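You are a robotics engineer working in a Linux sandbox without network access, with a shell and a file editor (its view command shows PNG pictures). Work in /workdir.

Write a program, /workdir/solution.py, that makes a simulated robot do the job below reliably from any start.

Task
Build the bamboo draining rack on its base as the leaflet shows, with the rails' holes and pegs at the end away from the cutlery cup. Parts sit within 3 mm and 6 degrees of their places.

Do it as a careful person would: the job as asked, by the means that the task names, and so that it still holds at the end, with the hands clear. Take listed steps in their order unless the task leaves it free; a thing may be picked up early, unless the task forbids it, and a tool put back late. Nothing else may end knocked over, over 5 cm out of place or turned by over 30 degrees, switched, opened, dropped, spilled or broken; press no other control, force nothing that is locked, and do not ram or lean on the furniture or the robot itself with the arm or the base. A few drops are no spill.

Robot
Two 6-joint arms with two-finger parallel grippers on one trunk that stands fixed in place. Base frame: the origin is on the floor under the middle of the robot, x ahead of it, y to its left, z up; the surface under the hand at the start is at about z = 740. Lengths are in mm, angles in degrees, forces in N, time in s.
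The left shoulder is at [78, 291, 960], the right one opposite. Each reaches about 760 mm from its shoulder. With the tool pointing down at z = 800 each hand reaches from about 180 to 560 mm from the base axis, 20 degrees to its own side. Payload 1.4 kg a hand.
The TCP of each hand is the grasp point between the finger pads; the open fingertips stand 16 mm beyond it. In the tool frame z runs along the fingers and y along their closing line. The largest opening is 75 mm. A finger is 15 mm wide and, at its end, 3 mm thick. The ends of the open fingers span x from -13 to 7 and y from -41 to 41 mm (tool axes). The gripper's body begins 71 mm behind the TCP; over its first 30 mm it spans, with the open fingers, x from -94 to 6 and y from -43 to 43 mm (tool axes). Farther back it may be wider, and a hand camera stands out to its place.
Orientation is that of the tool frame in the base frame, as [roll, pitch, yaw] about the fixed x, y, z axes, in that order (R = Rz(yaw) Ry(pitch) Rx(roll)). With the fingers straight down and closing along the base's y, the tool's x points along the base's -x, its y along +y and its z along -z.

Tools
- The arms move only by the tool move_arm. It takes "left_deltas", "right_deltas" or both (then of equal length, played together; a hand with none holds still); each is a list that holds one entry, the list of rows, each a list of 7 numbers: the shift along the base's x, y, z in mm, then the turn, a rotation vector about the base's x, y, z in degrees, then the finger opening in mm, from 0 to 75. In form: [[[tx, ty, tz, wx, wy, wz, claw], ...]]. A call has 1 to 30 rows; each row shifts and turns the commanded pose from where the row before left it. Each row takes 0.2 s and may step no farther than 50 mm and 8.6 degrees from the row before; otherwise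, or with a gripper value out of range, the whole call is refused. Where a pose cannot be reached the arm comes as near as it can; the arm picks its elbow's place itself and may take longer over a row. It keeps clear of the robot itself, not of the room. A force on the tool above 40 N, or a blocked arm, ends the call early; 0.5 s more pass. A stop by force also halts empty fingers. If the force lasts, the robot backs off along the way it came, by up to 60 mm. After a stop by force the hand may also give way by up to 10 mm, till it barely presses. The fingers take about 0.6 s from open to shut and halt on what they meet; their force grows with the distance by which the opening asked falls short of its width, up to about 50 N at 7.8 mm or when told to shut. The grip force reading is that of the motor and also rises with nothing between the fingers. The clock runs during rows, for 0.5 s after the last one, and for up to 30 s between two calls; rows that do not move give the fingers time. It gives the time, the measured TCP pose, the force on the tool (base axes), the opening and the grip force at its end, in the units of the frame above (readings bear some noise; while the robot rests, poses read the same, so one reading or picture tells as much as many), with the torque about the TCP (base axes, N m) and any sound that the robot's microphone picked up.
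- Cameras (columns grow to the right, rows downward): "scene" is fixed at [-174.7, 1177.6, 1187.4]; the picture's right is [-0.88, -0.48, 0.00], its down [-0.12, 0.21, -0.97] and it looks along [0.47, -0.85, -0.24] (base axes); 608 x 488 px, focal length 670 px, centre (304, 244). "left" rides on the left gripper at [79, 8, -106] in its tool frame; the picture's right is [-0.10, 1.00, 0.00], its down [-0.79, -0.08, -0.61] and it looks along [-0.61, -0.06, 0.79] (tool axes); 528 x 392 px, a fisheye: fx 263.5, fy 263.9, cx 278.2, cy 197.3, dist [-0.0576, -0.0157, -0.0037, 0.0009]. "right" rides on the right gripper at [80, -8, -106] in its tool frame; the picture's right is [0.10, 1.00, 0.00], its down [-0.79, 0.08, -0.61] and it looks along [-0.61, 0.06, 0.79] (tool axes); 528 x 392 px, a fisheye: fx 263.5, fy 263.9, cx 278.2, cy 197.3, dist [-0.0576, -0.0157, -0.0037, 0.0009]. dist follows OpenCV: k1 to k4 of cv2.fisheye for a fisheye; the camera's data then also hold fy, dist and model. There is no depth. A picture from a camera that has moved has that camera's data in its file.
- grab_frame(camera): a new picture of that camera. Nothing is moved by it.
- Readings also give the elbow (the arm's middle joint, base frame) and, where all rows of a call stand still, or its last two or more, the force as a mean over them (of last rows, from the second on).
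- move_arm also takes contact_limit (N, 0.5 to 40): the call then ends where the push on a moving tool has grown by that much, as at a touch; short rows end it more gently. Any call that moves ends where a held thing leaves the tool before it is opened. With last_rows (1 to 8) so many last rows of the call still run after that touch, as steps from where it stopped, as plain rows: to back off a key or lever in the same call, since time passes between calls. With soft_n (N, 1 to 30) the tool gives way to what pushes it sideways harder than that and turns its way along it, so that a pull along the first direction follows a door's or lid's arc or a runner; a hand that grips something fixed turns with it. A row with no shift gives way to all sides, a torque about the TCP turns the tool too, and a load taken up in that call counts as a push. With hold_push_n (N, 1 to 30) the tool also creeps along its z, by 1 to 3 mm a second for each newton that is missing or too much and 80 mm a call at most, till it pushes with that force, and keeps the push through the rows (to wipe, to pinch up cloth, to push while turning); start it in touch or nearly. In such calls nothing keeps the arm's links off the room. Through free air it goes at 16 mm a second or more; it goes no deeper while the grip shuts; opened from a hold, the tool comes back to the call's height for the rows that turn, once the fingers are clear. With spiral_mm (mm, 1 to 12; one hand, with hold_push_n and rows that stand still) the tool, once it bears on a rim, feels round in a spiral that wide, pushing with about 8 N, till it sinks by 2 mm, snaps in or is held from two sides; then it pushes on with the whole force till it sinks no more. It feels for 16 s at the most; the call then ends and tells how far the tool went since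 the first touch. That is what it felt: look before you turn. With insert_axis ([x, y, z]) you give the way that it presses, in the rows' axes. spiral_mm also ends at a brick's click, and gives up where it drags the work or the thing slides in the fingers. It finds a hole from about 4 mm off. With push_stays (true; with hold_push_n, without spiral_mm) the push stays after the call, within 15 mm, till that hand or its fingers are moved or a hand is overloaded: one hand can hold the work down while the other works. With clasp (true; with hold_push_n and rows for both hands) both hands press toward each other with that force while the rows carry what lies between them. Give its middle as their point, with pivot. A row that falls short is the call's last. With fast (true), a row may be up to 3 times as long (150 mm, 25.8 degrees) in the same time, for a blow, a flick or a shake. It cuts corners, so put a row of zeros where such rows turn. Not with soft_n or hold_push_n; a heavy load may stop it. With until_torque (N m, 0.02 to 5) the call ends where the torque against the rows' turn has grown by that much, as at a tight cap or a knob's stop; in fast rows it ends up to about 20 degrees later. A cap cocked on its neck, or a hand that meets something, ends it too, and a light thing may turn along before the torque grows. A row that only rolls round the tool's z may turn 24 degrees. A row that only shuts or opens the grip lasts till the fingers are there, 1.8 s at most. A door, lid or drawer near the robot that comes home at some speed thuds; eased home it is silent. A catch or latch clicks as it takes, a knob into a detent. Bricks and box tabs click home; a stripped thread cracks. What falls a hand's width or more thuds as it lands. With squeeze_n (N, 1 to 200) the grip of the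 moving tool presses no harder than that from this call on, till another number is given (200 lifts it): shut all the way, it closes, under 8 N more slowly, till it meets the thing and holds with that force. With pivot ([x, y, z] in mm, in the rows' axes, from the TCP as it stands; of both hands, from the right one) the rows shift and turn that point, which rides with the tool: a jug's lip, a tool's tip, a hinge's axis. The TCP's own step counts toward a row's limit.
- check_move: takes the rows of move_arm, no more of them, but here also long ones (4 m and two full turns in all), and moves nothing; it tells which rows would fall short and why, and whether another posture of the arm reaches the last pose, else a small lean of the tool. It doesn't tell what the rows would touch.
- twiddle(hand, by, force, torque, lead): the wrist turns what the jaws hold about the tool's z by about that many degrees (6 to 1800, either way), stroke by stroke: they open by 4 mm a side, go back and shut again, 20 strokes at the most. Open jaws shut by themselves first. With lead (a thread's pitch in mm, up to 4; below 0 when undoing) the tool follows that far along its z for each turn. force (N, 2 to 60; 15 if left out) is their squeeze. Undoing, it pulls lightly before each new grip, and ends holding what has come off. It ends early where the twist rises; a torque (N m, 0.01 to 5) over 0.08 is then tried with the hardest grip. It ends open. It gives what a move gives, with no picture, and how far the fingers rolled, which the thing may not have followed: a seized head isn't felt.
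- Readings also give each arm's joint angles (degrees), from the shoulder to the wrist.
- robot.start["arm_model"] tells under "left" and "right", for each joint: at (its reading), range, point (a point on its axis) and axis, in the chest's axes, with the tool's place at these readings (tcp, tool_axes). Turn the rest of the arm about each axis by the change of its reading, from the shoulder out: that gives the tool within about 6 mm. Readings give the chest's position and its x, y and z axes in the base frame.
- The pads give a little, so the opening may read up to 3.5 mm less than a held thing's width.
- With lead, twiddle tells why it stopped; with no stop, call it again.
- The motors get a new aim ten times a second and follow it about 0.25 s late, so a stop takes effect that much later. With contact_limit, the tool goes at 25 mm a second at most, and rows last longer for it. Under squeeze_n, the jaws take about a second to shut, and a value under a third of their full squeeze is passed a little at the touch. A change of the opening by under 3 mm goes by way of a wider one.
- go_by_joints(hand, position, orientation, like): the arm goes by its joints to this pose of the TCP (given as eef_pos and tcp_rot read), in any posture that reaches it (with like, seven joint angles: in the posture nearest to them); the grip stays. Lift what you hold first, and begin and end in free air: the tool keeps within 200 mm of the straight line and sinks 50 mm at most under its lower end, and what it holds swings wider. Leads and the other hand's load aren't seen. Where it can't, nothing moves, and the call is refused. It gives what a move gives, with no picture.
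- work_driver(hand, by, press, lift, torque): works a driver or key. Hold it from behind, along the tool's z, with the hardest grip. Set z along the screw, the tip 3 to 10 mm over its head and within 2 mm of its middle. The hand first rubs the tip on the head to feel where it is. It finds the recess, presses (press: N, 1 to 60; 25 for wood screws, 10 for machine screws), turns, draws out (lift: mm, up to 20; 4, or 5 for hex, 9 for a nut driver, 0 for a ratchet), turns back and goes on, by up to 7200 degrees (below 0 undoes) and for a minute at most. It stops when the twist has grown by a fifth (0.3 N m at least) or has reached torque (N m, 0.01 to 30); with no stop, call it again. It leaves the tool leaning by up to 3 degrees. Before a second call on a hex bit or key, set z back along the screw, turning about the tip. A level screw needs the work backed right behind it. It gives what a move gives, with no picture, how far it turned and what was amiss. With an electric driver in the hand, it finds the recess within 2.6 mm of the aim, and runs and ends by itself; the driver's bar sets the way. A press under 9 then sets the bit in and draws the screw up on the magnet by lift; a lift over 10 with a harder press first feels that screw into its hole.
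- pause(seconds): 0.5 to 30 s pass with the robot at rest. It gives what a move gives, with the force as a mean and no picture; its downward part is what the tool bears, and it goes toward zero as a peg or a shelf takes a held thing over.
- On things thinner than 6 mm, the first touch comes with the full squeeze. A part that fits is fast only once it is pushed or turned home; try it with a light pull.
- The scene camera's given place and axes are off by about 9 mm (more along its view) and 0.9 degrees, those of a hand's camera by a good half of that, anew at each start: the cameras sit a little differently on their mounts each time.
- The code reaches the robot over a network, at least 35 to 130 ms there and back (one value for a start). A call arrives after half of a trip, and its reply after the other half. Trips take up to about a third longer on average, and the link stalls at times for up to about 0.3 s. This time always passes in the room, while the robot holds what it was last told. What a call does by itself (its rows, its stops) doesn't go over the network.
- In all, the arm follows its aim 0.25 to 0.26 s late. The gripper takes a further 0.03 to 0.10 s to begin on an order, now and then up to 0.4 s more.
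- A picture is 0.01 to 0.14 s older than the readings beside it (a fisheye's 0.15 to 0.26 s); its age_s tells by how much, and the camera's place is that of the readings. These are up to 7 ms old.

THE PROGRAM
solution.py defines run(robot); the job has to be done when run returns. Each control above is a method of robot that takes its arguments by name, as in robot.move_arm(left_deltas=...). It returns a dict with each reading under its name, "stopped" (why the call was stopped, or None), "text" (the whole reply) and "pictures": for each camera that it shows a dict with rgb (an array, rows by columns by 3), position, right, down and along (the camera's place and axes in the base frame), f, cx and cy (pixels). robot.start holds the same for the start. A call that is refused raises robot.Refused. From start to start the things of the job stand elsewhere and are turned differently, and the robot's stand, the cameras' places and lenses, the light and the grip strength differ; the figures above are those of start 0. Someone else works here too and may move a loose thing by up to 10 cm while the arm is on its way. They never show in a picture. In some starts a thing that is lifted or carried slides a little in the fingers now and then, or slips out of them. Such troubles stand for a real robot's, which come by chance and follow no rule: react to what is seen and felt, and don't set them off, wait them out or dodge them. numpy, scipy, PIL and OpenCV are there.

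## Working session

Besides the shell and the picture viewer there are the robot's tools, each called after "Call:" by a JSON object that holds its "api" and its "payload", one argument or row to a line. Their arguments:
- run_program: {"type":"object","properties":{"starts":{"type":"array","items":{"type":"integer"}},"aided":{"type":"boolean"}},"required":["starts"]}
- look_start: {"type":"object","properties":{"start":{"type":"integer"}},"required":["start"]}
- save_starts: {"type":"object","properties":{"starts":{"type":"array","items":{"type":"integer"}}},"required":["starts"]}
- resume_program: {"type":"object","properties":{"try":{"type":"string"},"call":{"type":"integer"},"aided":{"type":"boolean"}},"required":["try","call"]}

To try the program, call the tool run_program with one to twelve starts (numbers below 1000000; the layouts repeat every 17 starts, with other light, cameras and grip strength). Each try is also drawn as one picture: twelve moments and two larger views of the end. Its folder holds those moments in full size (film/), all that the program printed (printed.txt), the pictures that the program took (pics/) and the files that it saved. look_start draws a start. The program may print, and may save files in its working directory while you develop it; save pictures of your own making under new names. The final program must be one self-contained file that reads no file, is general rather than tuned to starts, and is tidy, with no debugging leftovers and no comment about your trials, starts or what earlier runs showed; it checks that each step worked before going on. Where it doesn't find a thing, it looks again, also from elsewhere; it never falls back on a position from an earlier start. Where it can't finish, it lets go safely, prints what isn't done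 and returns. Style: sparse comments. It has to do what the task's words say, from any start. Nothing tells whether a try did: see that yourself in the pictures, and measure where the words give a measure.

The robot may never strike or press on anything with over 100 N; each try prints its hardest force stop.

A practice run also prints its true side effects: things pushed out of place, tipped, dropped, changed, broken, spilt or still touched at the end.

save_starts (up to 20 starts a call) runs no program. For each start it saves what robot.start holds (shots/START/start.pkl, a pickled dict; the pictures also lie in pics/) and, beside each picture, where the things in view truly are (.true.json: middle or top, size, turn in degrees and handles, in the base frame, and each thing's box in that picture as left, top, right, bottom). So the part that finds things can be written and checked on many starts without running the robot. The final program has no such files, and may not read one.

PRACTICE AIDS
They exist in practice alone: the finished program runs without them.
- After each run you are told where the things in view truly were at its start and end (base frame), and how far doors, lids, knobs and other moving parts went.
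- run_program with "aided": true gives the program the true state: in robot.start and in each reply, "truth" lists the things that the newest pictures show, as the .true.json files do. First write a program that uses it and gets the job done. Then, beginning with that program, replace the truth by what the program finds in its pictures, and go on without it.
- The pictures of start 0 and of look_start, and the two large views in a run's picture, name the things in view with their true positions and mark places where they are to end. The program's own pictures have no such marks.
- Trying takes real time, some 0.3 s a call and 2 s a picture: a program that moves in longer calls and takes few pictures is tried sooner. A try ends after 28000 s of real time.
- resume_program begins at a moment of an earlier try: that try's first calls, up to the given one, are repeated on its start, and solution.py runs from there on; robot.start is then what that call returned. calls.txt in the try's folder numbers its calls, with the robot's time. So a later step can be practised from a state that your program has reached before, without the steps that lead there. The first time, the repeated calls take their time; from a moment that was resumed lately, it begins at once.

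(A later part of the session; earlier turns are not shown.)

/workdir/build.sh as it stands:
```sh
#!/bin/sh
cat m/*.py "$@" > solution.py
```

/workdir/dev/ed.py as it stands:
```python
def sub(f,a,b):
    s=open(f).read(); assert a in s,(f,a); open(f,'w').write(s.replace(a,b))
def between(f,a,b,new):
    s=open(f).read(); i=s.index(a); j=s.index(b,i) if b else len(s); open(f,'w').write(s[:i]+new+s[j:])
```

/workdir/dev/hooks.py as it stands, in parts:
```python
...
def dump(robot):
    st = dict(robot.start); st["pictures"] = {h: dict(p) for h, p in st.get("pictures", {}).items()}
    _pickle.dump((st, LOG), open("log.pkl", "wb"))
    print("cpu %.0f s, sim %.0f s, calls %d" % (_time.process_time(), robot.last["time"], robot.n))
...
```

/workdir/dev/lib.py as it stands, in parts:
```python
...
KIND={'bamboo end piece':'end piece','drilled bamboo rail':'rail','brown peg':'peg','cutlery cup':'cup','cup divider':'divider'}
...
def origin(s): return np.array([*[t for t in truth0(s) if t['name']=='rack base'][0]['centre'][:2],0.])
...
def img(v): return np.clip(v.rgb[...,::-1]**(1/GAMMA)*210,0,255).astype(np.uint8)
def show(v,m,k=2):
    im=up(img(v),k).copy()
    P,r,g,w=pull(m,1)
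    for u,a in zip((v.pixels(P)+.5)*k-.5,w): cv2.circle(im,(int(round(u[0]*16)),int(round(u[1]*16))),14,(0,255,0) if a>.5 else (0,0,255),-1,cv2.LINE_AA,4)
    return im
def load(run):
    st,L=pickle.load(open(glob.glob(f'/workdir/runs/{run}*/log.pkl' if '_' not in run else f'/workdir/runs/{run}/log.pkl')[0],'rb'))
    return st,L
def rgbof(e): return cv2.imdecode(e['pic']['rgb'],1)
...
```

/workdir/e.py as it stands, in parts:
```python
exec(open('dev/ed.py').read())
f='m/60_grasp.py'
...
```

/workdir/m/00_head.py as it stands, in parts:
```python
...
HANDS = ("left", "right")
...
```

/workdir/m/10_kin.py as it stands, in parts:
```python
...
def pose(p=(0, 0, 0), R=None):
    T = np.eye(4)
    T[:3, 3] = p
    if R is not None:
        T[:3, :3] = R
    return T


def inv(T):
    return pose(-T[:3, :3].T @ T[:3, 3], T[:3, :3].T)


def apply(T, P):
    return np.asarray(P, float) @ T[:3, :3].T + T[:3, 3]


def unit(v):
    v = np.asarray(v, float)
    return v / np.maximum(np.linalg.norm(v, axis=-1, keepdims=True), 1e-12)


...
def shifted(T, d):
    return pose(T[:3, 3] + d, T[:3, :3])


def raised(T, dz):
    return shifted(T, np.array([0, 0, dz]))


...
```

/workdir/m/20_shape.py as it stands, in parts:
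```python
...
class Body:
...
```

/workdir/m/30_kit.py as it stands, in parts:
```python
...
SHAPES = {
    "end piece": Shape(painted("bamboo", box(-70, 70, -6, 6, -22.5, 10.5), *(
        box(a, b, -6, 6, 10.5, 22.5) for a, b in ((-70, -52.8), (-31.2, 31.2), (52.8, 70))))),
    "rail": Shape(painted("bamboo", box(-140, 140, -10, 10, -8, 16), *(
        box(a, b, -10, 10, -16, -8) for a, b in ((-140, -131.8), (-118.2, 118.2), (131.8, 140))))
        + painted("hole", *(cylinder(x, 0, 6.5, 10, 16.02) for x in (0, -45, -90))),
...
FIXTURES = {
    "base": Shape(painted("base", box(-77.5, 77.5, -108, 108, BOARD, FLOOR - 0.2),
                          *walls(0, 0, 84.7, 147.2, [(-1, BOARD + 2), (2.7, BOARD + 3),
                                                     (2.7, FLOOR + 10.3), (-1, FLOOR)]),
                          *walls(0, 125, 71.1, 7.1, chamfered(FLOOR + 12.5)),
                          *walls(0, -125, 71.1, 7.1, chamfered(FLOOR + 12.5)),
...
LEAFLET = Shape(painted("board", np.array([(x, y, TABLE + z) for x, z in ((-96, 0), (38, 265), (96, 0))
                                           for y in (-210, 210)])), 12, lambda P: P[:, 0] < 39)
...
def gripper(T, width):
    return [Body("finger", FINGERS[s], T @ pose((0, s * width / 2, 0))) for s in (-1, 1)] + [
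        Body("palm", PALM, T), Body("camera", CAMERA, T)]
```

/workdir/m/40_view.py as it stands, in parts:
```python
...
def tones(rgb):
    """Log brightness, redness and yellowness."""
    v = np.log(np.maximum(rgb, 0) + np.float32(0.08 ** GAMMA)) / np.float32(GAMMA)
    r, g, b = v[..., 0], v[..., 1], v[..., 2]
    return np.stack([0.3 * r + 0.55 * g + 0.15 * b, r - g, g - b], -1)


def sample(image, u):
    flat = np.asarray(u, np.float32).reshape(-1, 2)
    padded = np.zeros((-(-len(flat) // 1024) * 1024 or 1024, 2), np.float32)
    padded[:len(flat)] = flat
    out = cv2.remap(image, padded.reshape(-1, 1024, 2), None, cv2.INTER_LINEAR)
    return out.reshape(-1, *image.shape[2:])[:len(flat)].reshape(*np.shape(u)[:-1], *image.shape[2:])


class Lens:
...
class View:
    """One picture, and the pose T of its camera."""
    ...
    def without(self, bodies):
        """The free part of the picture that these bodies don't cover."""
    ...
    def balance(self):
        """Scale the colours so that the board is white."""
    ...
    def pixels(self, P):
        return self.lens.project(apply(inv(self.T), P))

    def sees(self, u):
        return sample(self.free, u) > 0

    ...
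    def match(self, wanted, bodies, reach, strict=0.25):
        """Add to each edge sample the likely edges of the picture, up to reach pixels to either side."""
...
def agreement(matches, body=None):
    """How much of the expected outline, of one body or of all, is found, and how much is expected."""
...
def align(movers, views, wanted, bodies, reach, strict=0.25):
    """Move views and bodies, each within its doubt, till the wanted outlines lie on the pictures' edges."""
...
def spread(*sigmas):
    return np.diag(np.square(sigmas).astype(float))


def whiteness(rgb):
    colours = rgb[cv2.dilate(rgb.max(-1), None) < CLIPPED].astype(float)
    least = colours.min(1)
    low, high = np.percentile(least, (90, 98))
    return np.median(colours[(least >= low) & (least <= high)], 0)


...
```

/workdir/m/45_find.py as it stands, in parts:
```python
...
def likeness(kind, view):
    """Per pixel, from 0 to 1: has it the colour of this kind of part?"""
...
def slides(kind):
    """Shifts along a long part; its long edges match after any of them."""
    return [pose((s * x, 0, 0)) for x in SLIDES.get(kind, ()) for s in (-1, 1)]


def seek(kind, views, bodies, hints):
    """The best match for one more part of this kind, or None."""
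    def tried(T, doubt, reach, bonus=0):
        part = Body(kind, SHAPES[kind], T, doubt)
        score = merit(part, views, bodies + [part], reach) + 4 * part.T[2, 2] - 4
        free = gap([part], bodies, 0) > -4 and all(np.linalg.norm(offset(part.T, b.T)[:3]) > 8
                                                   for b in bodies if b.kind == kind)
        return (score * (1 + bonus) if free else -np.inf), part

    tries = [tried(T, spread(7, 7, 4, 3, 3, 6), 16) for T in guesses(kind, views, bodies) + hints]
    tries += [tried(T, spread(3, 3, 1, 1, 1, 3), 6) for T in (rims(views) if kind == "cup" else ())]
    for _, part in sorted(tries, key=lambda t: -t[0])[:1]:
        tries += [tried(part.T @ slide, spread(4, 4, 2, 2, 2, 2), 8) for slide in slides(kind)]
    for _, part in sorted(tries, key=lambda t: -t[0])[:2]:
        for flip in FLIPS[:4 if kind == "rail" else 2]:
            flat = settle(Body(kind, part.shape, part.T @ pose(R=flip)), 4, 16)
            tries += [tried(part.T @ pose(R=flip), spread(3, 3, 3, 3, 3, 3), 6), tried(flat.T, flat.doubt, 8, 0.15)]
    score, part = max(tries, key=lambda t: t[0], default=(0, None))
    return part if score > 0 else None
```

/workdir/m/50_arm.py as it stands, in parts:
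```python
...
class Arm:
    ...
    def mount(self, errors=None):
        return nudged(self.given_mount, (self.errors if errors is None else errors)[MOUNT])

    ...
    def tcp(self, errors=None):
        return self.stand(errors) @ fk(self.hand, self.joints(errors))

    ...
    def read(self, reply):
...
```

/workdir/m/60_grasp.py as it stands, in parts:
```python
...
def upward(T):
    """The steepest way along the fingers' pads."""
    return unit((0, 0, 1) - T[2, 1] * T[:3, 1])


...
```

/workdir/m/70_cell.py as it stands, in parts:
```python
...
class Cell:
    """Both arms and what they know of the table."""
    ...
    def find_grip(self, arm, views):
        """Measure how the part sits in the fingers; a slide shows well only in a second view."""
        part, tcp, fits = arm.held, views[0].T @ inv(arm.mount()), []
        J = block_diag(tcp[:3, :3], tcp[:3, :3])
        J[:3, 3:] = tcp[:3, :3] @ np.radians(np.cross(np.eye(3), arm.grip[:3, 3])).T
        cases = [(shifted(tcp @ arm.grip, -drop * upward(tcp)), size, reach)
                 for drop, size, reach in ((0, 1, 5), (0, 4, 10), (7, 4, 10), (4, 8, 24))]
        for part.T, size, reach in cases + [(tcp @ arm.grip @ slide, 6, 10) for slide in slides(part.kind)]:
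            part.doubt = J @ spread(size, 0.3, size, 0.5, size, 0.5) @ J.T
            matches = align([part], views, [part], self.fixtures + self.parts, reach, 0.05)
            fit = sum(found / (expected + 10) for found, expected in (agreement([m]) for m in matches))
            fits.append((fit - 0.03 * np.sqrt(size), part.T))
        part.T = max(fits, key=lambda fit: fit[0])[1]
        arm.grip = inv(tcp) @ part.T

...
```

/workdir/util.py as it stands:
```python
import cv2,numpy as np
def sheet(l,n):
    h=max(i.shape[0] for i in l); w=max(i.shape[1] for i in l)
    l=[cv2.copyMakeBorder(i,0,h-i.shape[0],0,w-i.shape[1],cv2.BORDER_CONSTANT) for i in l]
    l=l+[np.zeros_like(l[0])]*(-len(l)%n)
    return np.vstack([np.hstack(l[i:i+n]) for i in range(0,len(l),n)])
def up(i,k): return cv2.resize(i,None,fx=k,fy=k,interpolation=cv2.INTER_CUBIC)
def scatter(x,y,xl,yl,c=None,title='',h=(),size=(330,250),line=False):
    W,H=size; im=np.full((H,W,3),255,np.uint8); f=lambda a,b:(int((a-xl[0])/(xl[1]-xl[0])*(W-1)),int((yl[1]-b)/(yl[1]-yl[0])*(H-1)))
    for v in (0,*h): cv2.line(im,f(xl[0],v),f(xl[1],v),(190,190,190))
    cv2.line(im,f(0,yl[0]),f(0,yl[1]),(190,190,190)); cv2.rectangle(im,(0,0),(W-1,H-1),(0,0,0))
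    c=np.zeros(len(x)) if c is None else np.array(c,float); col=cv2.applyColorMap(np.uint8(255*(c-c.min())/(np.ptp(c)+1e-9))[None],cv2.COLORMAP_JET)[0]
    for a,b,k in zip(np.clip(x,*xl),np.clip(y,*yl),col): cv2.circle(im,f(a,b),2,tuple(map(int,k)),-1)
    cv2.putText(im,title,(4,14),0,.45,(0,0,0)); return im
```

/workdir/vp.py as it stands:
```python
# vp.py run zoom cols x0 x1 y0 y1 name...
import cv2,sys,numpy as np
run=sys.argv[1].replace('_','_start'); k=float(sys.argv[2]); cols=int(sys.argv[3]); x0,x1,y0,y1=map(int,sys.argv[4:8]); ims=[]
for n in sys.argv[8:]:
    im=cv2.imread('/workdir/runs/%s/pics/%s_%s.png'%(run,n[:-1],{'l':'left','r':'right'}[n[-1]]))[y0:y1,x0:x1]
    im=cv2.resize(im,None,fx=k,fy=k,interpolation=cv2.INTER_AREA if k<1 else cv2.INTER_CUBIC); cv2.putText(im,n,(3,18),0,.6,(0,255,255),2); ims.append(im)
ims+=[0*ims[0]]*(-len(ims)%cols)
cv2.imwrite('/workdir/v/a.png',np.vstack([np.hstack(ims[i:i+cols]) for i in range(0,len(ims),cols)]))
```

View /workdir/v/a.png

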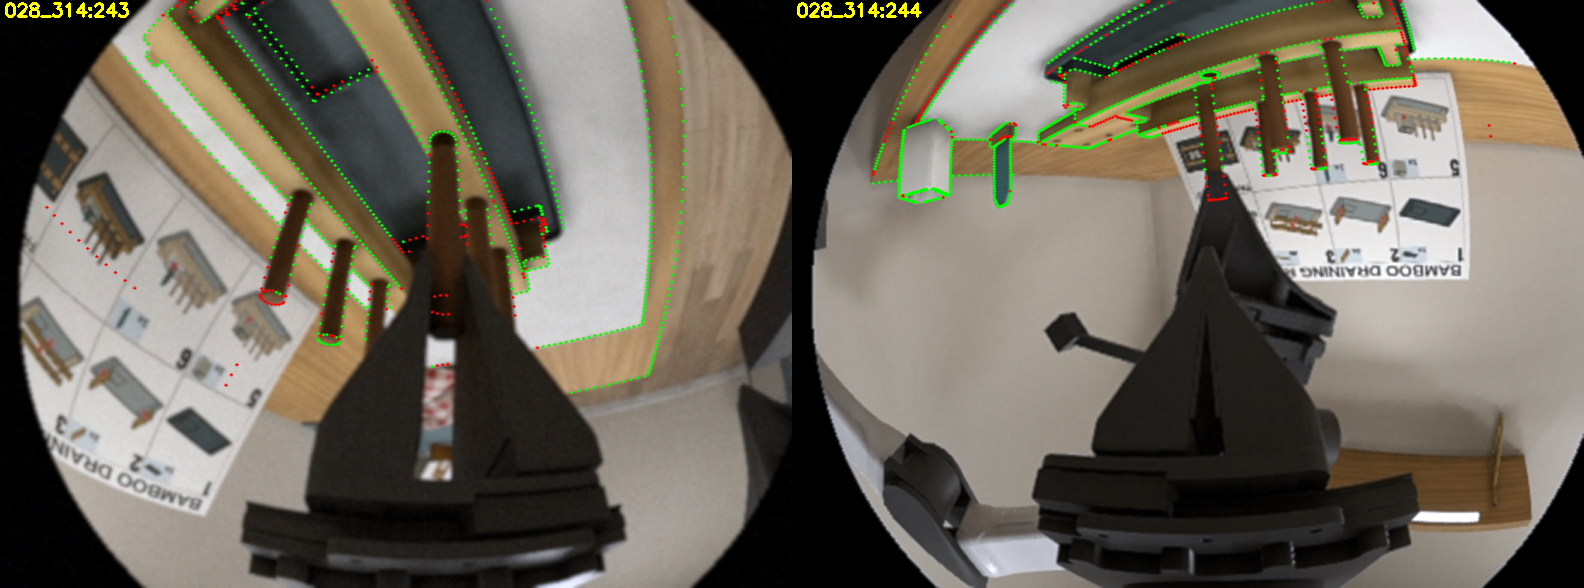

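```bash
cd /workdir && cat > t48.py <<'E'
# collects every two-view sight of a held part into /tmp/sights<k>.pkl
exec(open('dev/lib.py').read())
runs=[r.split('/')[1] for r in sorted(glob.glob('runs/0[123][0-9]_*/log.pkl')) if int(r[5:8])>=16]; out=[]
for run in runs:
    st,L=load(run); o=origin(int(run.split('start')[1])); W={h:whiteness(st['pictures'][h]['rgb']) for h in HANDS}; pre=None
    for i,((n,k,e),(n2,k2,f)) in enumerate(zip(L,L[1:]),1):
        if 'T' not in e: continue
        H=[(kk,T) for kk,T,h in e['bodies'] if h]
        if not H:
            if e['width']>20: pre=e; first=True
            continue
        if 'T' not in f or f['hand']==e['hand'] or not e.get('truth'): continue
        kind,T=H[0]; near=lambda e,p:min((t for t in e['truth'] if KIND.get(t['name'])==kind),key=lambda t:np.linalg.norm(t['centre']-o-p),default=None)
        t=near(e,T[:3,3])
        if t is None: continue
        true=np.array(t['centre'])-o; true[2]=(true[2]+sum(t['foot_top_z']))/3
        P=min((U for kk,U,h in pre['bodies'] if kk==kind),key=lambda U:np.linalg.norm(U[:3,3]-pre['tcp'][:3,3]))
        prior=e['tcp']@inv(pre['tcp'])@P if pre['hand']==e['hand'] else T*np.nan
        keep=lambda e:{k:e[k] for k in ('pic','T','tcp','width','hand')}
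        out.append(dict(id='%s:%d'%(run[:4]+run[9:],i),kind=kind,T=T,true=true,prior=prior,first=first,views=[keep(e),keep(f)],bodies=f['bodies'],W=W)); first=False
pickle.dump(out,open('/tmp/sights.pkl','wb'))
for kind in SHAPES:
    S=[s for s in out if s['kind']==kind]; d=np.array([s['T'][2,3]-s['true'][2] for s in S]); p=np.array([s['prior'][2,3]-s['true'][2] for s in S])
    print(kind,len(S),'est',np.percentile(d,(1,5,50,95,99)).round(1),'prior',np.nanpercentile(p,(0,5,50,95,100)).round(1))
    print('   bad',' '.join('%s=%.0f'%(s['id'],x) for s,x in zip(S,d) if abs(x)>4 and '028_314' not in s['id'])[:400])
    print('   slid',' '.join('%s=%.0f'%(s['id'],x) for s,x in zip(S,p) if abs(x)>4 and s['first'])[:400])
E
python3 t48.py
```

```text
end piece 143 est [-0.7  0.2  0.9  1.5  1.9] prior [-3.5 -2.8 -0.3  3.   7.1]
   bad 
   slid 017_70:56=7 018_86:53=5 018_95:68=6 020_114:66=6 021_146:68=7 022_158:65=4
rail 113 est [0.3 0.4 0.7 1.2 1.3] prior [-6.9 -1.4  0.6  3.5 12.9]
   bad 
   slid 017_80:172=4 017_82:122=-7 018_86:110=4 018_99:74=5 019_113:91=13 020_113:73=4
peg 426 est [-22.2  -0.4   1.1   1.8   2. ] prior [-5.5 -3.2 -0.5  1.1  3.7]
   bad 017_77:283=-4 017_77:291=-5 017_77:300=-5 017_77:309=-5 017_77:331=-5
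   slid 016_72:271=-4 018_90:120=-5 018_97:133=-5 019_110:115=-6 019_110:230=-5 021_123:115=-5 021_123:219=-5
cup 52 est [0.2 0.6 1.1 1.9 1.9] prior [-6.7 -1.5  0.3  4.5  6.7]
   bad 
   slid 019_103:307=4 020_113:292=5 021_119:258=-7 021_123:260=7 028_314:414=5
divider 49 est [0.3 0.5 0.9 1.6 1.9] prior [-3.8 -2.6 -0.3  2.1  4.7]
   bad 
   slid 021_135:318=5
```

```bash
cd /workdir && cat > dev/sights.py <<'E'
exec(open('dev/lib.py').read())
SI=pickle.load(open('/tmp/sights.pkl','rb')); _L={}
def scene(s):
    """views, bodies and the held part (put at its true height) of a logged sight"""
    V=[]
    for e in s['views']:
        rgb=rgbof(e); key=(e['pic']['f'],e['pic']['cx'])
        if key not in _L: _L[key]=Lens({**e['pic'],'rgb':rgb})
        v=View(rgb,_L[key],e['T'],s['W'][e['hand']])
        v.free=v.without([b for f in s['views'] for b in gripper(f['tcp'],f['width'])[:3+(f is not e)]]); v.balance(); V.append(v)
    B=[Body(k,{**SHAPES,**FIXTURES}[k] if k!='leaflet' or T[0,3]==0 else LEAFLET,T) for k,T,h in s['bodies']]
    p=B[[h for k,T,h in s['bodies']].index(True)] if any(h for k,T,h in s['bodies']) else None
    d=s['true'][2]+1-s['T'][2,3]; p.T=raised(s['T'],d*(abs(d)>1.5))
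    return V,B,p
E
cat > t49.py <<'E'
exec(open('dev/sights.py').read())
S=[s for s in SI if s['kind']=='peg']; S=[s for s in S if '028_314' in s['id'] or '017_77' in s['id']][::2]+S[::9]; rows=[]
for s in S:
    V,B,p=scene(s); ax=p.T[:3,2]*np.sign(p.T[2,2]); row=[]
    for v,end in ((V[0],-1),(V[0],1),(V[1],-1)):
        c=p.T[:3,3]+end*42.5*ax; ray=unit(c-v.T[:3,3]); side=np.cross(ray,ax); e=6*abs(ray@ax)/np.linalg.norm(side)
        P=c+np.outer(e+np.arange(-20,20,.1),end*ax)+np.linspace(-3,3,9)[:,None,None]*unit(side); u=v.pixels(P)
        im=sample(img(v),u); im[:2][~v.sees(u[4])[None].repeat(2,0)]=(255,0,255); im[-2:,199:201]=(0,255,0); row+=[np.clip(im*1.3,0,255).astype(np.uint8),np.zeros((9,6,3),np.uint8)]
    rows.append(np.hstack(row))
cv2.imwrite('v/a.png',np.vstack(rows))
E
python3 t49.py
```

```text
(no output)
```

View /workdir/v/a.png

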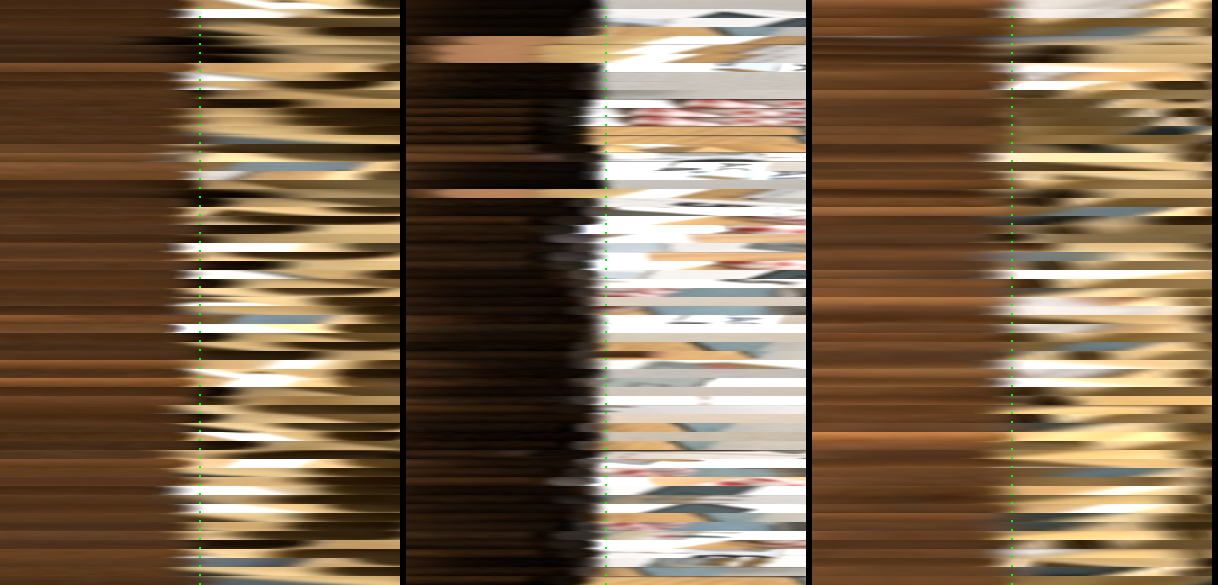

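```bash
cd /workdir && python3 - <<'E'
exec(open('dev/ed.py').read())
sub('m/45_find.py','''def seek(kind''','''def slippage(peg, views, tcp):
    """The shift along a held peg that puts its ends where its colour, or its shade between the fingers, ends."""
    axis, shifts, score = peg.T[:3, 2], np.arange(-25, 25.1, 0.5), 0
    for view, end in itertools.product(views, (-1, 1)):
        tip = apply(peg.T, (0, 0, end * peg.shape.half[2]))
        slant = min(abs(unit(tip - view.T[:3, 3]) @ axis), 0.97)
        u = view.pixels(tip + np.outer(shifts + peg.shape.half[0] * np.tan(np.arcsin(slant)), end * axis))
        covered, seen = sample(likeness("peg", view), u), ndimage.minimum_filter1d(view.sees(u), 9)
        if np.linalg.norm(tip - tcp[:3, 3]) < 35:
            covered = np.maximum(covered, np.clip((-1.3 - tones(sample(view.rgb, u))[:, 0]) / 0.3, 0, 1))
        step = -10 * ndimage.gaussian_filter1d(covered, 4, order=1)
        score = score + (step * seen - 0.04 * np.cumsum((1 - covered) * seen))[::end]
    return pose((0, 0, shifts[(score - 0.02 * np.abs(shifts)).argmax()]))


def seek(kind''')
between('m/70_cell.py','''        cases = [(shifted(tcp @ arm.grip''','''        arm.grip = inv(tcp) @ part.T''','''
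        def fitted(T, size, reach):
            part.T, part.doubt = T, J @ spread(size, 0.3, size, 0.5, size, 0.5) @ J.T
            matches = align([part], views, [part], self.fixtures + self.parts, reach, 0.05)
            fit = sum(found / (expected + 10) for found, expected in (agreement([m]) for m in matches))
            return fit - 0.03 * np.sqrt(size), part.T

        cases = [(shifted(tcp @ arm.grip, -drop * upward(tcp)), size, reach)
                 for drop, size, reach in ((0, 1, 5), (0, 4, 10), (7, 4, 10), (4, 8, 24))]
        cases += [(tcp @ arm.grip @ slide, 6, 10) for slide in slides(part.kind)]
        part.T = max(itertools.starmap(fitted, cases), key=lambda fit: fit[0])[1]
        if part.kind == "peg":
            fitted(part.T @ slippage(part, views, tcp), 1, 4)
''')
sub('m/70_cell.py','part, tcp, fits = arm.held, views[0].T @ inv(arm.mount()), []','part, tcp = arm.held, views[0].T @ inv(arm.mount())')
E
grep -n -A22 "def find_grip" m/70_cell.py | tail -6
cat > t50.py <<'E'
exec(open('dev/sights.py').read())
import types
S=[s for s in SI if s['kind']=='peg'][int(sys.argv[1])::2]; R=[]; new=slippage
for s in S:
    V,B,p=scene(s); T=p.T; tcp=s['views'][0]['tcp']; c=types.SimpleNamespace(fixtures=B[:6],parts=B[6:]); r=[]; foot=(0,0,-42.5*np.sign(T[2,2]))
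    for dz in (0,7,-10):
        arm=types.SimpleNamespace(held=p,grip=inv(tcp)@raised(T,dz),mount=lambda:inv(tcp)@V[0].T); old=[]
        def slippage(peg,*a): old.append(peg.T); return new(peg,*a)
        Cell.find_grip(c,arm,V); r+=[old[0][2,3]-T[2,3],p.T[2,3]-T[2,3],np.linalg.norm((apply(p.T,foot)-apply(T,foot))[:2])]
    R.append((s['id'],r))
pickle.dump(R,open('/tmp/r%s.pkl'%sys.argv[1],'wb'))
E
cat > t51.py <<'E'
import pickle,numpy as np
R=pickle.load(open('/tmp/r0.pkl','rb'))+pickle.load(open('/tmp/r1.pkl','rb')); A=np.array([r for _,r in R])
for j,n in enumerate(('0','+7','-10')):
    print(n,'old>3:',(abs(A[:,3*j])>3).sum(),'new>3:',(abs(A[:,3*j+1])>3).sum(),'new z',np.percentile(A[:,3*j+1],(1,50,99)).round(1),'xy',np.percentile(A[:,3*j+2],(50,95,100)).round(2),' '.join('%s=%.0f'%(i,r[3*j+1]) for i,r in R if abs(r[3*j+1])>3)[:300])
E
(python3 t50.py 0 & python3 t50.py 1; wait); python3 t51.py
```

```text
134-            fitted(part.T @ slippage(part, views, tcp), 1, 4)
135-        arm.grip = inv(tcp) @ part.T
136-
137-    def confirm(self, part, views, size, share=0.33):
138-        """Fit the part again, up to some times size from where it was. Is it there?"""
139-        before, best = part.T, (0, part.T)
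0 old>3: 10 new>3: 7 new z [-1.8  0.3  2.9] xy [0.17 0.68 1.77] 018_100:234=-4 021_119:163=-4 021_125:192=4 018_86:181=-3 018_90:120=3 021_125:211=6 022_98765:178=-3
+7 old>3: 4 new>3: 4 new z [-2.   0.4  3. ] xy [0.24 0.92 3.07] 018_100:234=-5 021_125:192=4 021_143:231=3 021_125:211=6
-10 old>3: 296 new>3: 12 new z [-3.3  0.4  3. ] xy [0.25 0.93 2.96] 018_100:234=-5 018_101:225=-7 021_125:192=3 021_135:237=-3 021_143:231=-14 018_86:181=-3 018_90:120=3 019_108:208=4 021_125:211=6 022_158:237=-3 022_55555:213=-4 022_98765:178=-3
```

```bash
cd /workdir && cat > t52.py <<'E'
exec(open('dev/sights.py').read())
S=[s for s in SI if s['kind']=='peg']; D=[]; sh=np.arange(-40,40.1,.5)
for s in S:
    V,B,p=scene(s); ax=p.T[:3,2]*np.sign(p.T[2,2]); row=[]
    for v,end in ((V[0],-1),(V[0],1),(V[1],-1),(V[1],1)):
        c=p.T[:3,3]+end*42.5*ax; sl=min(abs(unit(c-v.T[:3,3])@ax),.97); u=v.pixels(c+np.outer(sh+6*np.tan(np.arcsin(sl)),end*ax))
        row.append(dict(end=end,like=sample(likeness('peg',v),u),rgb=sample(v.rgb,u),seen=v.sees(u),near=np.linalg.norm(c-s['views'][0]['tcp'][:3,3]),px=np.linalg.norm(u[82]-u[80])))
    D.append((s['id'],row,slippage(p,V,s['views'][0]['tcp'])[2,3]*np.sign(p.T[2,2])))
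pickle.dump(D,open('/tmp/strips.pkl','wb'))
d=np.array([x[2] for x in D]); print(np.percentile(d,(0,1,5,50,95,99,100)),[(x[0],x[2]) for x in D if abs(x[2])>3][:12])
for k in range(3):
    pos=[]
    for _,row,_ in D:
        r=row[k]; c=r['like']
        if r['near']<35: c=np.maximum(c,np.clip((-1.3-tones(r['rgb'])[:,0])/.3,0,1))
        st=-10*ndimage.gaussian_filter1d(c,4,order=1)*r['seen']; j=(st-.02*abs(sh)).argmax(); pos.append((sh[j],st[j],r['px']))
    print(k,np.percentile(pos,(1,10,50,90,99),axis=0).T.round(1).tolist())
E
python3 t52.py
```

```text
[-3.5  -2.5  -1.88  1.    3.5   4.    5.5 ] [('017_77:331', np.float64(4.0)), ('017_80:343', np.float64(4.0)), ('018_101:158', np.float64(3.5)), ('018_86:258', np.float64(3.5)), ('018_90:120', np.float64(4.5)), ('019_108:286', np.float64(3.5)), ('021_123:115', np.float64(3.5)), ('021_125:152', np.float64(3.5)), ('021_125:192', np.float64(3.5)), ('021_125:211', np.float64(5.5)), ('021_125:218', np.float64(-3.5)), ('021_132:224', np.float64(3.5))]
0 [[-5.5, -3.5, -2.0, 2.0, 13.4], [0.6, 0.8, 1.0, 1.0, 1.0], [0.6, 0.8, 1.0, 1.2, 1.5]]
1 [[-6.5, -2.5, -1.5, -0.5, 0.0], [0.7, 0.9, 1.0, 1.0, 1.0], [1.5, 1.7, 1.9, 2.0, 2.1]]
2 [[-7.4, -3.5, -1.5, 0.5, 2.9], [0.6, 0.8, 0.9, 1.0, 1.0], [0.5, 0.6, 0.8, 0.8, 0.8]]
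```

```bash
cd /workdir && cat > t53.py <<'E'
exec(open('dev/lib.py').read())
D=pickle.load(open('/tmp/strips.pkl','rb')); sh=np.arange(-25,25.1,.5)
for _,row,_ in D:
    for r in row: r['light']=tones(r['rgb'])[:,0]
def est(row,off,sig,inn,dark,wtop,pen):
    sc=0
    for r in row:
        j=30+int(round(2*(off*r['end']-inn))); w=slice(j,j+101); c=r['like'][w]; seen=ndimage.minimum_filter1d(r['seen'][w],9); k=1
        if r['near']<35: c=np.maximum(c,np.clip((dark-r['light'][w])/.3,0,1)); k=wtop
        sc=sc+k*(-2.5*sig*ndimage.gaussian_filter1d(c,sig,order=1)*seen-pen*np.cumsum((1-c)*seen))[::r['end']]
    return off+sh[(sc-.02*abs(sh)).argmax()]
out=[]
for a in itertools.product((4,6,8),(0,1.5),(-1.3,-1.),(1,2),(0,.02)):
    e=np.abs([est(row,off,*a) for _,row,_ in D for off in (0,7,-10)]); out.append((np.sqrt((e**2).mean()).round(2),np.percentile(e,(95,99,100)),a))
for o in sorted(out,key=lambda o:o[0])[:7]: print(*o)
E
python3 t53.py
```

```text
0.93 [1.5 3.  7.5] (6, 1.5, -1.0, 2, 0.02)
0.93 [1.5  2.62 7.5 ] (8, 1.5, -1.0, 2, 0.02)
0.94 [1.5  2.62 7.5 ] (4, 1.5, -1.0, 2, 0.02)
0.95 [1.5 3.  7.5] (4, 1.5, -1.0, 2, 0)
0.95 [1.5 3.  7.5] (6, 1.5, -1.0, 2, 0)
0.95 [1.5  2.62 7.5 ] (8, 1.5, -1.0, 2, 0)
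0.96 [2. 3. 8.] (8, 1.5, -1.3, 2, 0.02)
```

```bash
cd /workdir && python3 - <<'E'
exec(open('dev/ed.py').read())
between('m/45_find.py','def slippage(','def seek(kind','''def slippage(peg, views, tcp):
    """The shift along a held peg that puts its ends where its colour, or its shade between the fingers, ends."""
    axis, shifts, score = peg.T[:3, 2], np.arange(-25, 25.1, 0.5), 0
    for view, end in itertools.product(views, (-1, 1)):
        tip = apply(peg.T, (0, 0, end * (peg.shape.half[2] - 1.5)))
        slant = min(abs(unit(tip - view.T[:3, 3]) @ axis), 0.97)
        u = view.pixels(tip + np.outer(shifts + end * peg.shape.half[0] * np.tan(np.arcsin(slant)), axis))
        covered, seen = sample(likeness("peg", view), u), ndimage.minimum_filter1d(view.sees(u), 9)
        if np.linalg.norm(tip - tcp[:3, 3]) < 35:
            covered = 2 * np.maximum(covered, np.clip((-1 - tones(sample(view.rgb, u))[:, 0]) / 0.3, 0, 1))
        score = score - 15 * end * seen * ndimage.gaussian_filter1d(covered, 6, order=1)
    return shifts[(score - 0.02 * np.abs(shifts)).argmax()]


''')
sub('m/70_cell.py','''        if part.kind == "peg":
            fitted(part.T @ slippage(part, views, tcp), 1, 4)
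''','''        if part.kind == "peg" and abs(slip := slippage(part, views, tcp)) > 3:
            fitted(part.T @ pose((0, 0, slip)), 1, 4)
''')
E
(python3 t50.py 0 & python3 t50.py 1; wait); python3 t51.py; python3 vp.py 027_311 0.8 5 110 430 20 300 179l 182l 188l 189r 196l 197r 213l 214r 222l 223r
```

```text
0 old>3: 10 new>3: 9 new z [-3.9  0.1  0.8] xy [0.09 0.31 1.73] 017_77:275=-4 017_77:291=-3 017_77:309=-6 018_98:196=-4 020_102:219=8 021_143:231=-7 017_77:283=-4 018_86:181=-4 021_143:129=-3
+7 old>3: 4 new>3: 6 new z [-1.7  0.2  2.8] xy [0.22 1.04 2.14] 017_77:291=-5 017_77:309=-3 018_100:203=3 020_102:219=8 021_143:231=-9 024_210:201=4
-10 old>3: 296 new>3: 10 new z [-3.5  0.1  1.7] xy [0.19 0.86 1.9 ] 017_77:291=-4 017_77:309=-7 019_105:168=-3 020_102:219=8 021_143:231=-11 016_72:188=-4 017_77:283=-5 021_143:129=-3 022_55555:250=-3 022_98765:178=-3
```

View /workdir/v/a.png

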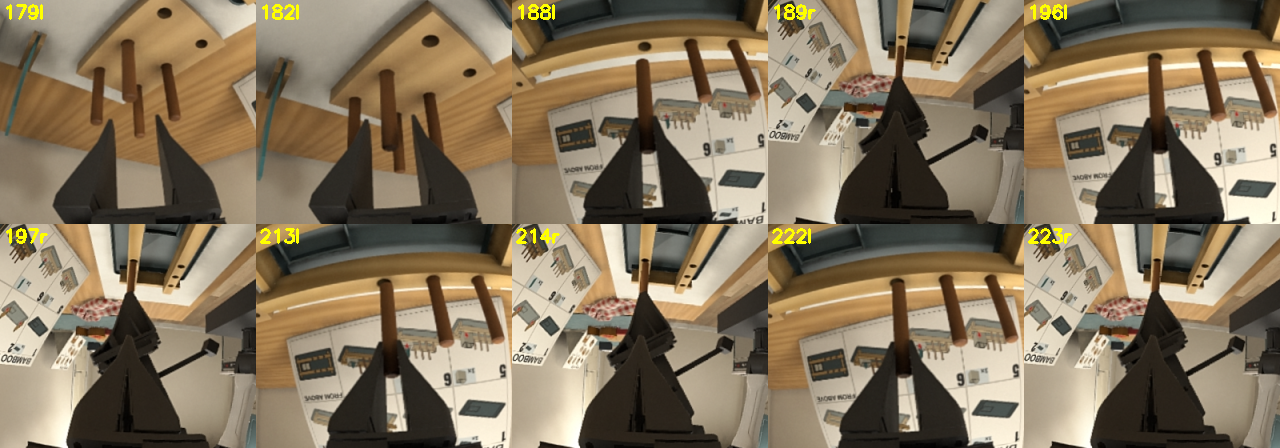

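```bash
cd /workdir && cat > t54.py <<'E'
exec(open('dev/sights.py').read())
ims=[]
for s in [s for s in SI if s['id'] in sys.argv[1:]]:
    V,B,p=scene(s); print(s['id'],slippage(p,V,s['views'][0]['tcp'])*np.sign(p.T[2,2]))
    for v in V:
        x,y=(v.pixels(p.T[:3,3])*2).astype(int); im=cv2.copyMakeBorder(show(v,v.match([p],B,3,.05),2),200,200,200,200,0)[y+40:y+380,x+100:x+300].copy(); cv2.putText(im,s['id'],(4,16),0,.6,(0,255,255),2); ims.append(im)
cv2.imwrite('v/a.png',np.hstack(ims))
E
python3 t54.py 021_143:231 020_102:219 017_77:309
```

```text
017_77:309 -5.0
020_102:219 7.5
021_143:231 -7.0
```

View /workdir/v/a.png

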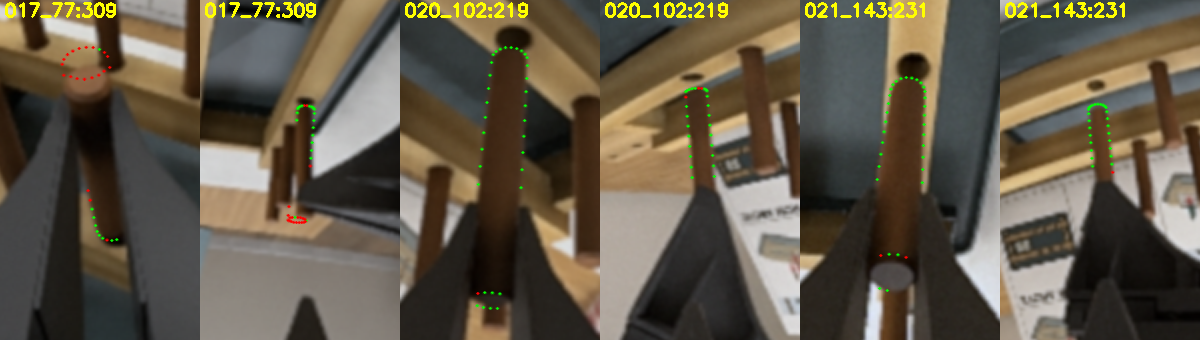

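```bash
cd /workdir && python3 - <<'E'
exec(open('dev/ed.py').read())
sub('m/45_find.py','def slippage(peg, views, tcp):','def slippage(peg, views, tcp, grip):')
sub('m/45_find.py','covered = 2 * np.maximum','covered = 1.3 * np.maximum')
sub('m/45_find.py','(score - 0.02 * np.abs(shifts)).argmax()','(score - 0.03 * np.abs(shifts - (inv(peg.T) @ tcp @ grip)[2, 3])).argmax()')
sub('m/70_cell.py','slippage(part, views, tcp)) > 3','slippage(part, views, tcp, arm.grip)) > 2.5')
sub('m/70_cell.py','pose((0, 0, slip)), 1, 4)','pose((0, 0, slip)), 1, 3)')
E
(python3 t50.py 0 & python3 t50.py 1; wait); python3 t51.py
```

```text
0 old>3: 10 new>3: 7 new z [-3.5  0.1  0.6] xy [0.09 0.31 1.73] 017_77:291=-3 017_77:309=-6 018_100:234=-6 019_87:175=-3 021_143:231=-8 017_77:283=-4 018_86:181=-4
+7 old>3: 4 new>3: 9 new z [-3.5  0.2  2.8] xy [0.22 1.01 2.14] 017_77:291=-5 017_77:309=-3 018_100:203=3 018_100:234=-5 019_87:175=-4 020_102:219=8 020_110:162=-4 021_143:231=-8 024_210:201=4
-10 old>3: 296 new>3: 15 new z [-3.7  0.1  1.8] xy [0.2  0.88 1.93] 017_77:291=-3 017_77:309=-7 018_100:234=-6 018_98:171=-3 019_105:168=-3 019_87:175=-3 021_143:231=-11 028_311:143=-4 028_314:152=-4 016_72:188=-4 017_77:283=-4 017_80:275=-3 018_86:181=-3 021_143:129=-3 022_98765:178=-4
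```

```bash
cd /workdir && cat > t55.py <<'E'
exec(open('dev/sights.py').read())
S=[s for s in SI if s['kind']=='peg' and '017_77' not in s['id']][int(sys.argv[1])::2]; R=[]
def ends(peg,views,tcp):
    axis,s,out=peg.T[:3,2],np.arange(-8,8.1,.5),[0,0]; w=s*np.exp(-.5*(s/3)**2)/18
    for view,end in itertools.product(views,(-1,1)):
        tip=apply(peg.T,(0,0,end*41)); slant=min(abs(unit(tip-view.T[:3,3])@axis),.97)
        u=view.pixels(tip+np.outer(6*np.tan(np.arcsin(slant))-s,end*axis)); c=sample(likeness('peg',view),u); near=np.linalg.norm(tip-tcp[:3,3])<35
        if near: c=np.maximum(c,np.clip((-1-tones(sample(view.rgb,u))[:,0])/.3,0,1))
        out[int(near)]+=(c@w)*view.sees(u)[12:21].all()
    return out
_lk=likeness
for s in S:
    V,B,p=scene(s); T=p.T; tcp=s['views'][0]['tcp']; foot=(0,0,-42.5*np.sign(T[2,2])); C={id(v):_lk('peg',v) for v in V}; likeness=lambda k,v:C[id(v)]
    for dz in (0,-2.5,7,-9):
        grip=inv(tcp)@raised(T,dz); J=block_diag(tcp[:3,:3],tcp[:3,:3]); J[:3,3:]=tcp[:3,:3]@np.radians(np.cross(np.eye(3),grip[:3,3])).T; r=[]
        for drop,size,reach in ((0,1,5),(0,4,10),(7,4,10),(4,8,24),(-8,2,6)):
            p.T=shifted(tcp@grip,-drop*upward(tcp)); p.doubt=J@spread(size,.3,size,.5,size,.5)@J.T
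            M=align([p],V,[p],B,reach,.05); fit=sum(f/(e+10) for f,e in (agreement([m]) for m in M))
            r.append((fit-.03*np.sqrt(size),*ends(p,V,tcp),p.T[2,3]-T[2,3]-dz,p.T[2,3]-T[2,3],np.linalg.norm((apply(p.T,foot)-apply(T,foot))[:2])))
        R.append((s['id'],dz,r))
pickle.dump(R,open('/tmp/h%s.pkl'%sys.argv[1],'wb'))
E
cat > t56.py <<'E'
import pickle,numpy as np,itertools
R=pickle.load(open('/tmp/h0.pkl','rb'))+pickle.load(open('/tmp/h1.pkl','rb')); A=np.array([r for _,_,r in R]); dz=np.array([d for _,d,_ in R]); out=[]
for a,b,c in itertools.product((0,.05,.1,.2),(0,.1,.2,.3,.5),(0,.005,.01)):
    k=(A[...,0]+a*A[...,1]+b*A[...,2]-c*abs(A[...,3])).argmax(1); e=A[np.arange(len(A)),k,4]
    out.append((np.sqrt((e**2).mean()).round(2),(a,b,c),[(int((abs(e[dz==d])>3).sum()),round(float(abs(e[dz==d]).max()),1)) for d in (0,-2.5,7,-9)]))
print(*out[0])
for o in sorted(out)[:7]: print(*o)
E
(python3 t55.py 0 & python3 t55.py 1; wait); python3 t56.py
```

```text
1.33 (0, 0, 0) [(5, 8.1), (13, 9.3), (4, 5.8), (17, 18.0)]
0.58 (0, 0.1, 0) [(1, 4.0), (2, 4.1), (0, 3.0), (2, 9.0)]
0.59 (0.1, 0.2, 0.005) [(0, 2.2), (2, 3.3), (2, 4.5), (2, 9.0)]
0.6 (0.05, 0.1, 0) [(1, 4.0), (5, 4.1), (0, 3.0), (3, 9.0)]
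0.6 (0.05, 0.2, 0.01) [(0, 2.0), (0, 2.4), (2, 5.7), (2, 9.0)]
0.6 (0.1, 0.2, 0.01) [(0, 2.2), (2, 3.3), (2, 4.5), (2, 9.0)]
0.61 (0, 0.1, 0.005) [(0, 1.2), (4, 4.1), (1, 3.0), (3, 9.0)]
0.61 (0.05, 0.1, 0.005) [(1, 4.0), (5, 4.1), (0, 3.0), (3, 9.0)]
```

```bash
cd /workdir && python3 - <<'E'
exec(open('dev/ed.py').read())
between('m/45_find.py','def slippage(','def seek(kind','''def ends(peg, views, tcp):
    """How clearly a held peg's colour, or its shade between the fingers, stops at its ends."""
    axis, inward, score = peg.T[:3, 2], np.arange(-8, 8.1, 0.5), 0
    step = inward * np.exp(-0.5 * (inward / 3) ** 2) / 18
    for view, end in itertools.product(views, (-1, 1)):
        tip = apply(peg.T, (0, 0, end * (peg.shape.half[2] - 1.5)))
        slant = min(abs(unit(tip - view.T[:3, 3]) @ axis), 0.97)
        u = view.pixels(tip + np.outer(peg.shape.half[0] * np.tan(np.arcsin(slant)) - inward, end * axis))
        covered = sample(likeness("peg", view), u)
        if np.linalg.norm(tip - tcp[:3, 3]) < 35:
            covered = 4 * np.maximum(covered, np.clip((-1 - tones(sample(view.rgb, u))[:, 0]) / 0.3, 0, 1))
        score += covered @ step * view.sees(u[np.abs(inward) <= 2]).all()
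    return score


''')
between('m/70_cell.py','''        part, tcp = arm.held, views[0].T''','''        arm.grip = inv(tcp) @ part.T''','''        part, tcp, fits = arm.held, views[0].T @ inv(arm.mount()), []
        before, J = tcp @ arm.grip, block_diag(tcp[:3, :3], tcp[:3, :3])
        J[:3, 3:] = tcp[:3, :3] @ np.radians(np.cross(np.eye(3), arm.grip[:3, 3])).T
        cases = [(shifted(before, -drop * upward(tcp)), size, reach)
                 for drop, size, reach in ((0, 1, 5), (0, 4, 10), (7, 4, 10), (4, 8, 24), (-8, 2, 6))]
        for part.T, size, reach in cases + [(before @ slide, 6, 10) for slide in slides(part.kind)]:
            part.doubt = J @ spread(size, 0.3, size, 0.5, size, 0.5) @ J.T
            matches = align([part], views, [part], self.fixtures + self.parts, reach, 0.05)
            fit = sum(found / (expected + 10) for found, expected in (agreement([m]) for m in matches))
            if part.kind == "peg":  # By its edge alone, the rim of a hole passes for the peg's foot.
                fit += 0.05 * ends(part, views, tcp) - 0.008 * abs(part.T[2, 3] - before[2, 3])
            fits.append((fit - 0.03 * np.sqrt(size), part.T))
        part.T = max(fits, key=lambda fit: fit[0])[1]
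''')
E
cat > t50.py <<'E'
exec(open('dev/sights.py').read())
import types
R=[]
for s in [s for s in SI if '017_77' not in s['id']][int(sys.argv[1])::2]:
    V,B,p=scene(s); T=p.T; tcp=s['views'][0]['tcp']; c=types.SimpleNamespace(fixtures=B[:6],parts=B[6:]); r=[]
    for dz in (-2.5,7):
        arm=types.SimpleNamespace(held=p,grip=inv(tcp)@raised(T,dz),mount=lambda:inv(tcp)@V[0].T)
        Cell.find_grip(c,arm,V); r+=[np.linalg.norm(p.T[:3,3]-T[:3,3])]
    R.append((s['id'],s['kind'],r))
pickle.dump(R,open('/tmp/r%s.pkl'%sys.argv[1],'wb'))
E
(python3 t50.py 0 & python3 t50.py 1; wait); python3 - <<'E'
import pickle,numpy as np
R=pickle.load(open('/tmp/r0.pkl','rb'))+pickle.load(open('/tmp/r1.pkl','rb'))
for k in sorted({r[1] for r in R}):
    A=np.array([r[2] for r in R if r[1]==k]); print(k,len(A),np.percentile(A,(50,99,100),axis=0).T.round(1).tolist(),[r[0] for r in R if r[1]==k and max(r[2])>3][:6])
E
```

```text
cup 51 [[0.1, 0.9, 1.3], [0.1, 0.9, 1.4]] []
divider 48 [[0.5, 1.7, 1.8], [0.5, 1.1, 1.1]] []
end piece 141 [[0.2, 40.0, 40.1], [0.1, 40.0, 40.1]] ['018_87:40', '018_87:56', '018_87:86', '018_87:101', '018_87:117', '018_87:147']
peg 412 [[0.4, 2.1, 2.4], [0.4, 2.8, 5.7]] ['020_102:219', '021_143:231']
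rail 111 [[0.1, 0.4, 1.0], [0.1, 0.7, 0.7]] []
```

```bash
cd /workdir && ./build.sh && python3 -c "import ast;ast.parse(open('solution.py').read())" && awk 'length>120' solution.py | wc -l && wc -l solution.py && diff solution_final_027.py solution.py
```

```text
0
1720 solution.py
759a760,774
> def ends(peg, views, tcp):
>     """How clearly a held peg's colour, or its shade between the fingers, stops at its ends."""
>     axis, inward, score = peg.T[:3, 2], np.arange(-8, 8.1, 0.5), 0
>     step = inward * np.exp(-0.5 * (inward / 3) ** 2) / 18
>     for view, end in itertools.product(views, (-1, 1)):
>         tip = apply(peg.T, (0, 0, end * (peg.shape.half[2] - 1.5)))
>         slant = min(abs(unit(tip - view.T[:3, 3]) @ axis), 0.97)
>         u = view.pixels(tip + np.outer(peg.shape.half[0] * np.tan(np.arcsin(slant)) - inward, end * axis))
>         covered = sample(likeness("peg", view), u)
>         if np.linalg.norm(tip - tcp[:3, 3]) < 35:
>             covered = 4 * np.maximum(covered, np.clip((-1 - tones(sample(view.rgb, u))[:, 0]) / 0.3, 0, 1))
>         score += covered @ step * view.sees(u[np.abs(inward) <= 2]).all()
>     return score
> 
> 
1206c1221
<         J = block_diag(tcp[:3, :3], tcp[:3, :3])
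---
>         before, J = tcp @ arm.grip, block_diag(tcp[:3, :3], tcp[:3, :3])
1208,1210c1223,1225
<         cases = [(shifted(tcp @ arm.grip, -drop * upward(tcp)), size, reach)
<                  for drop, size, reach in ((0, 1, 5), (0, 4, 10), (7, 4, 10), (4, 8, 24))]
<         for part.T, size, reach in cases + [(tcp @ arm.grip @ slide, 6, 10) for slide in slides(part.kind)]:
---
>         cases = [(shifted(before, -drop * upward(tcp)), size, reach)
>                  for drop, size, reach in ((0, 1, 5), (0, 4, 10), (7, 4, 10), (4, 8, 24), (-8, 2, 6))]
>         for part.T, size, reach in cases + [(before @ slide, 6, 10) for slide in slides(part.kind)]:
1213a1229,1230
>             if part.kind == "peg":  # By its edge alone, the rim of a hole passes for the peg's foot.
>                 fit += 0.05 * ends(part, views, tcp) - 0.008 * abs(part.T[2, 3] - before[2, 3])
```

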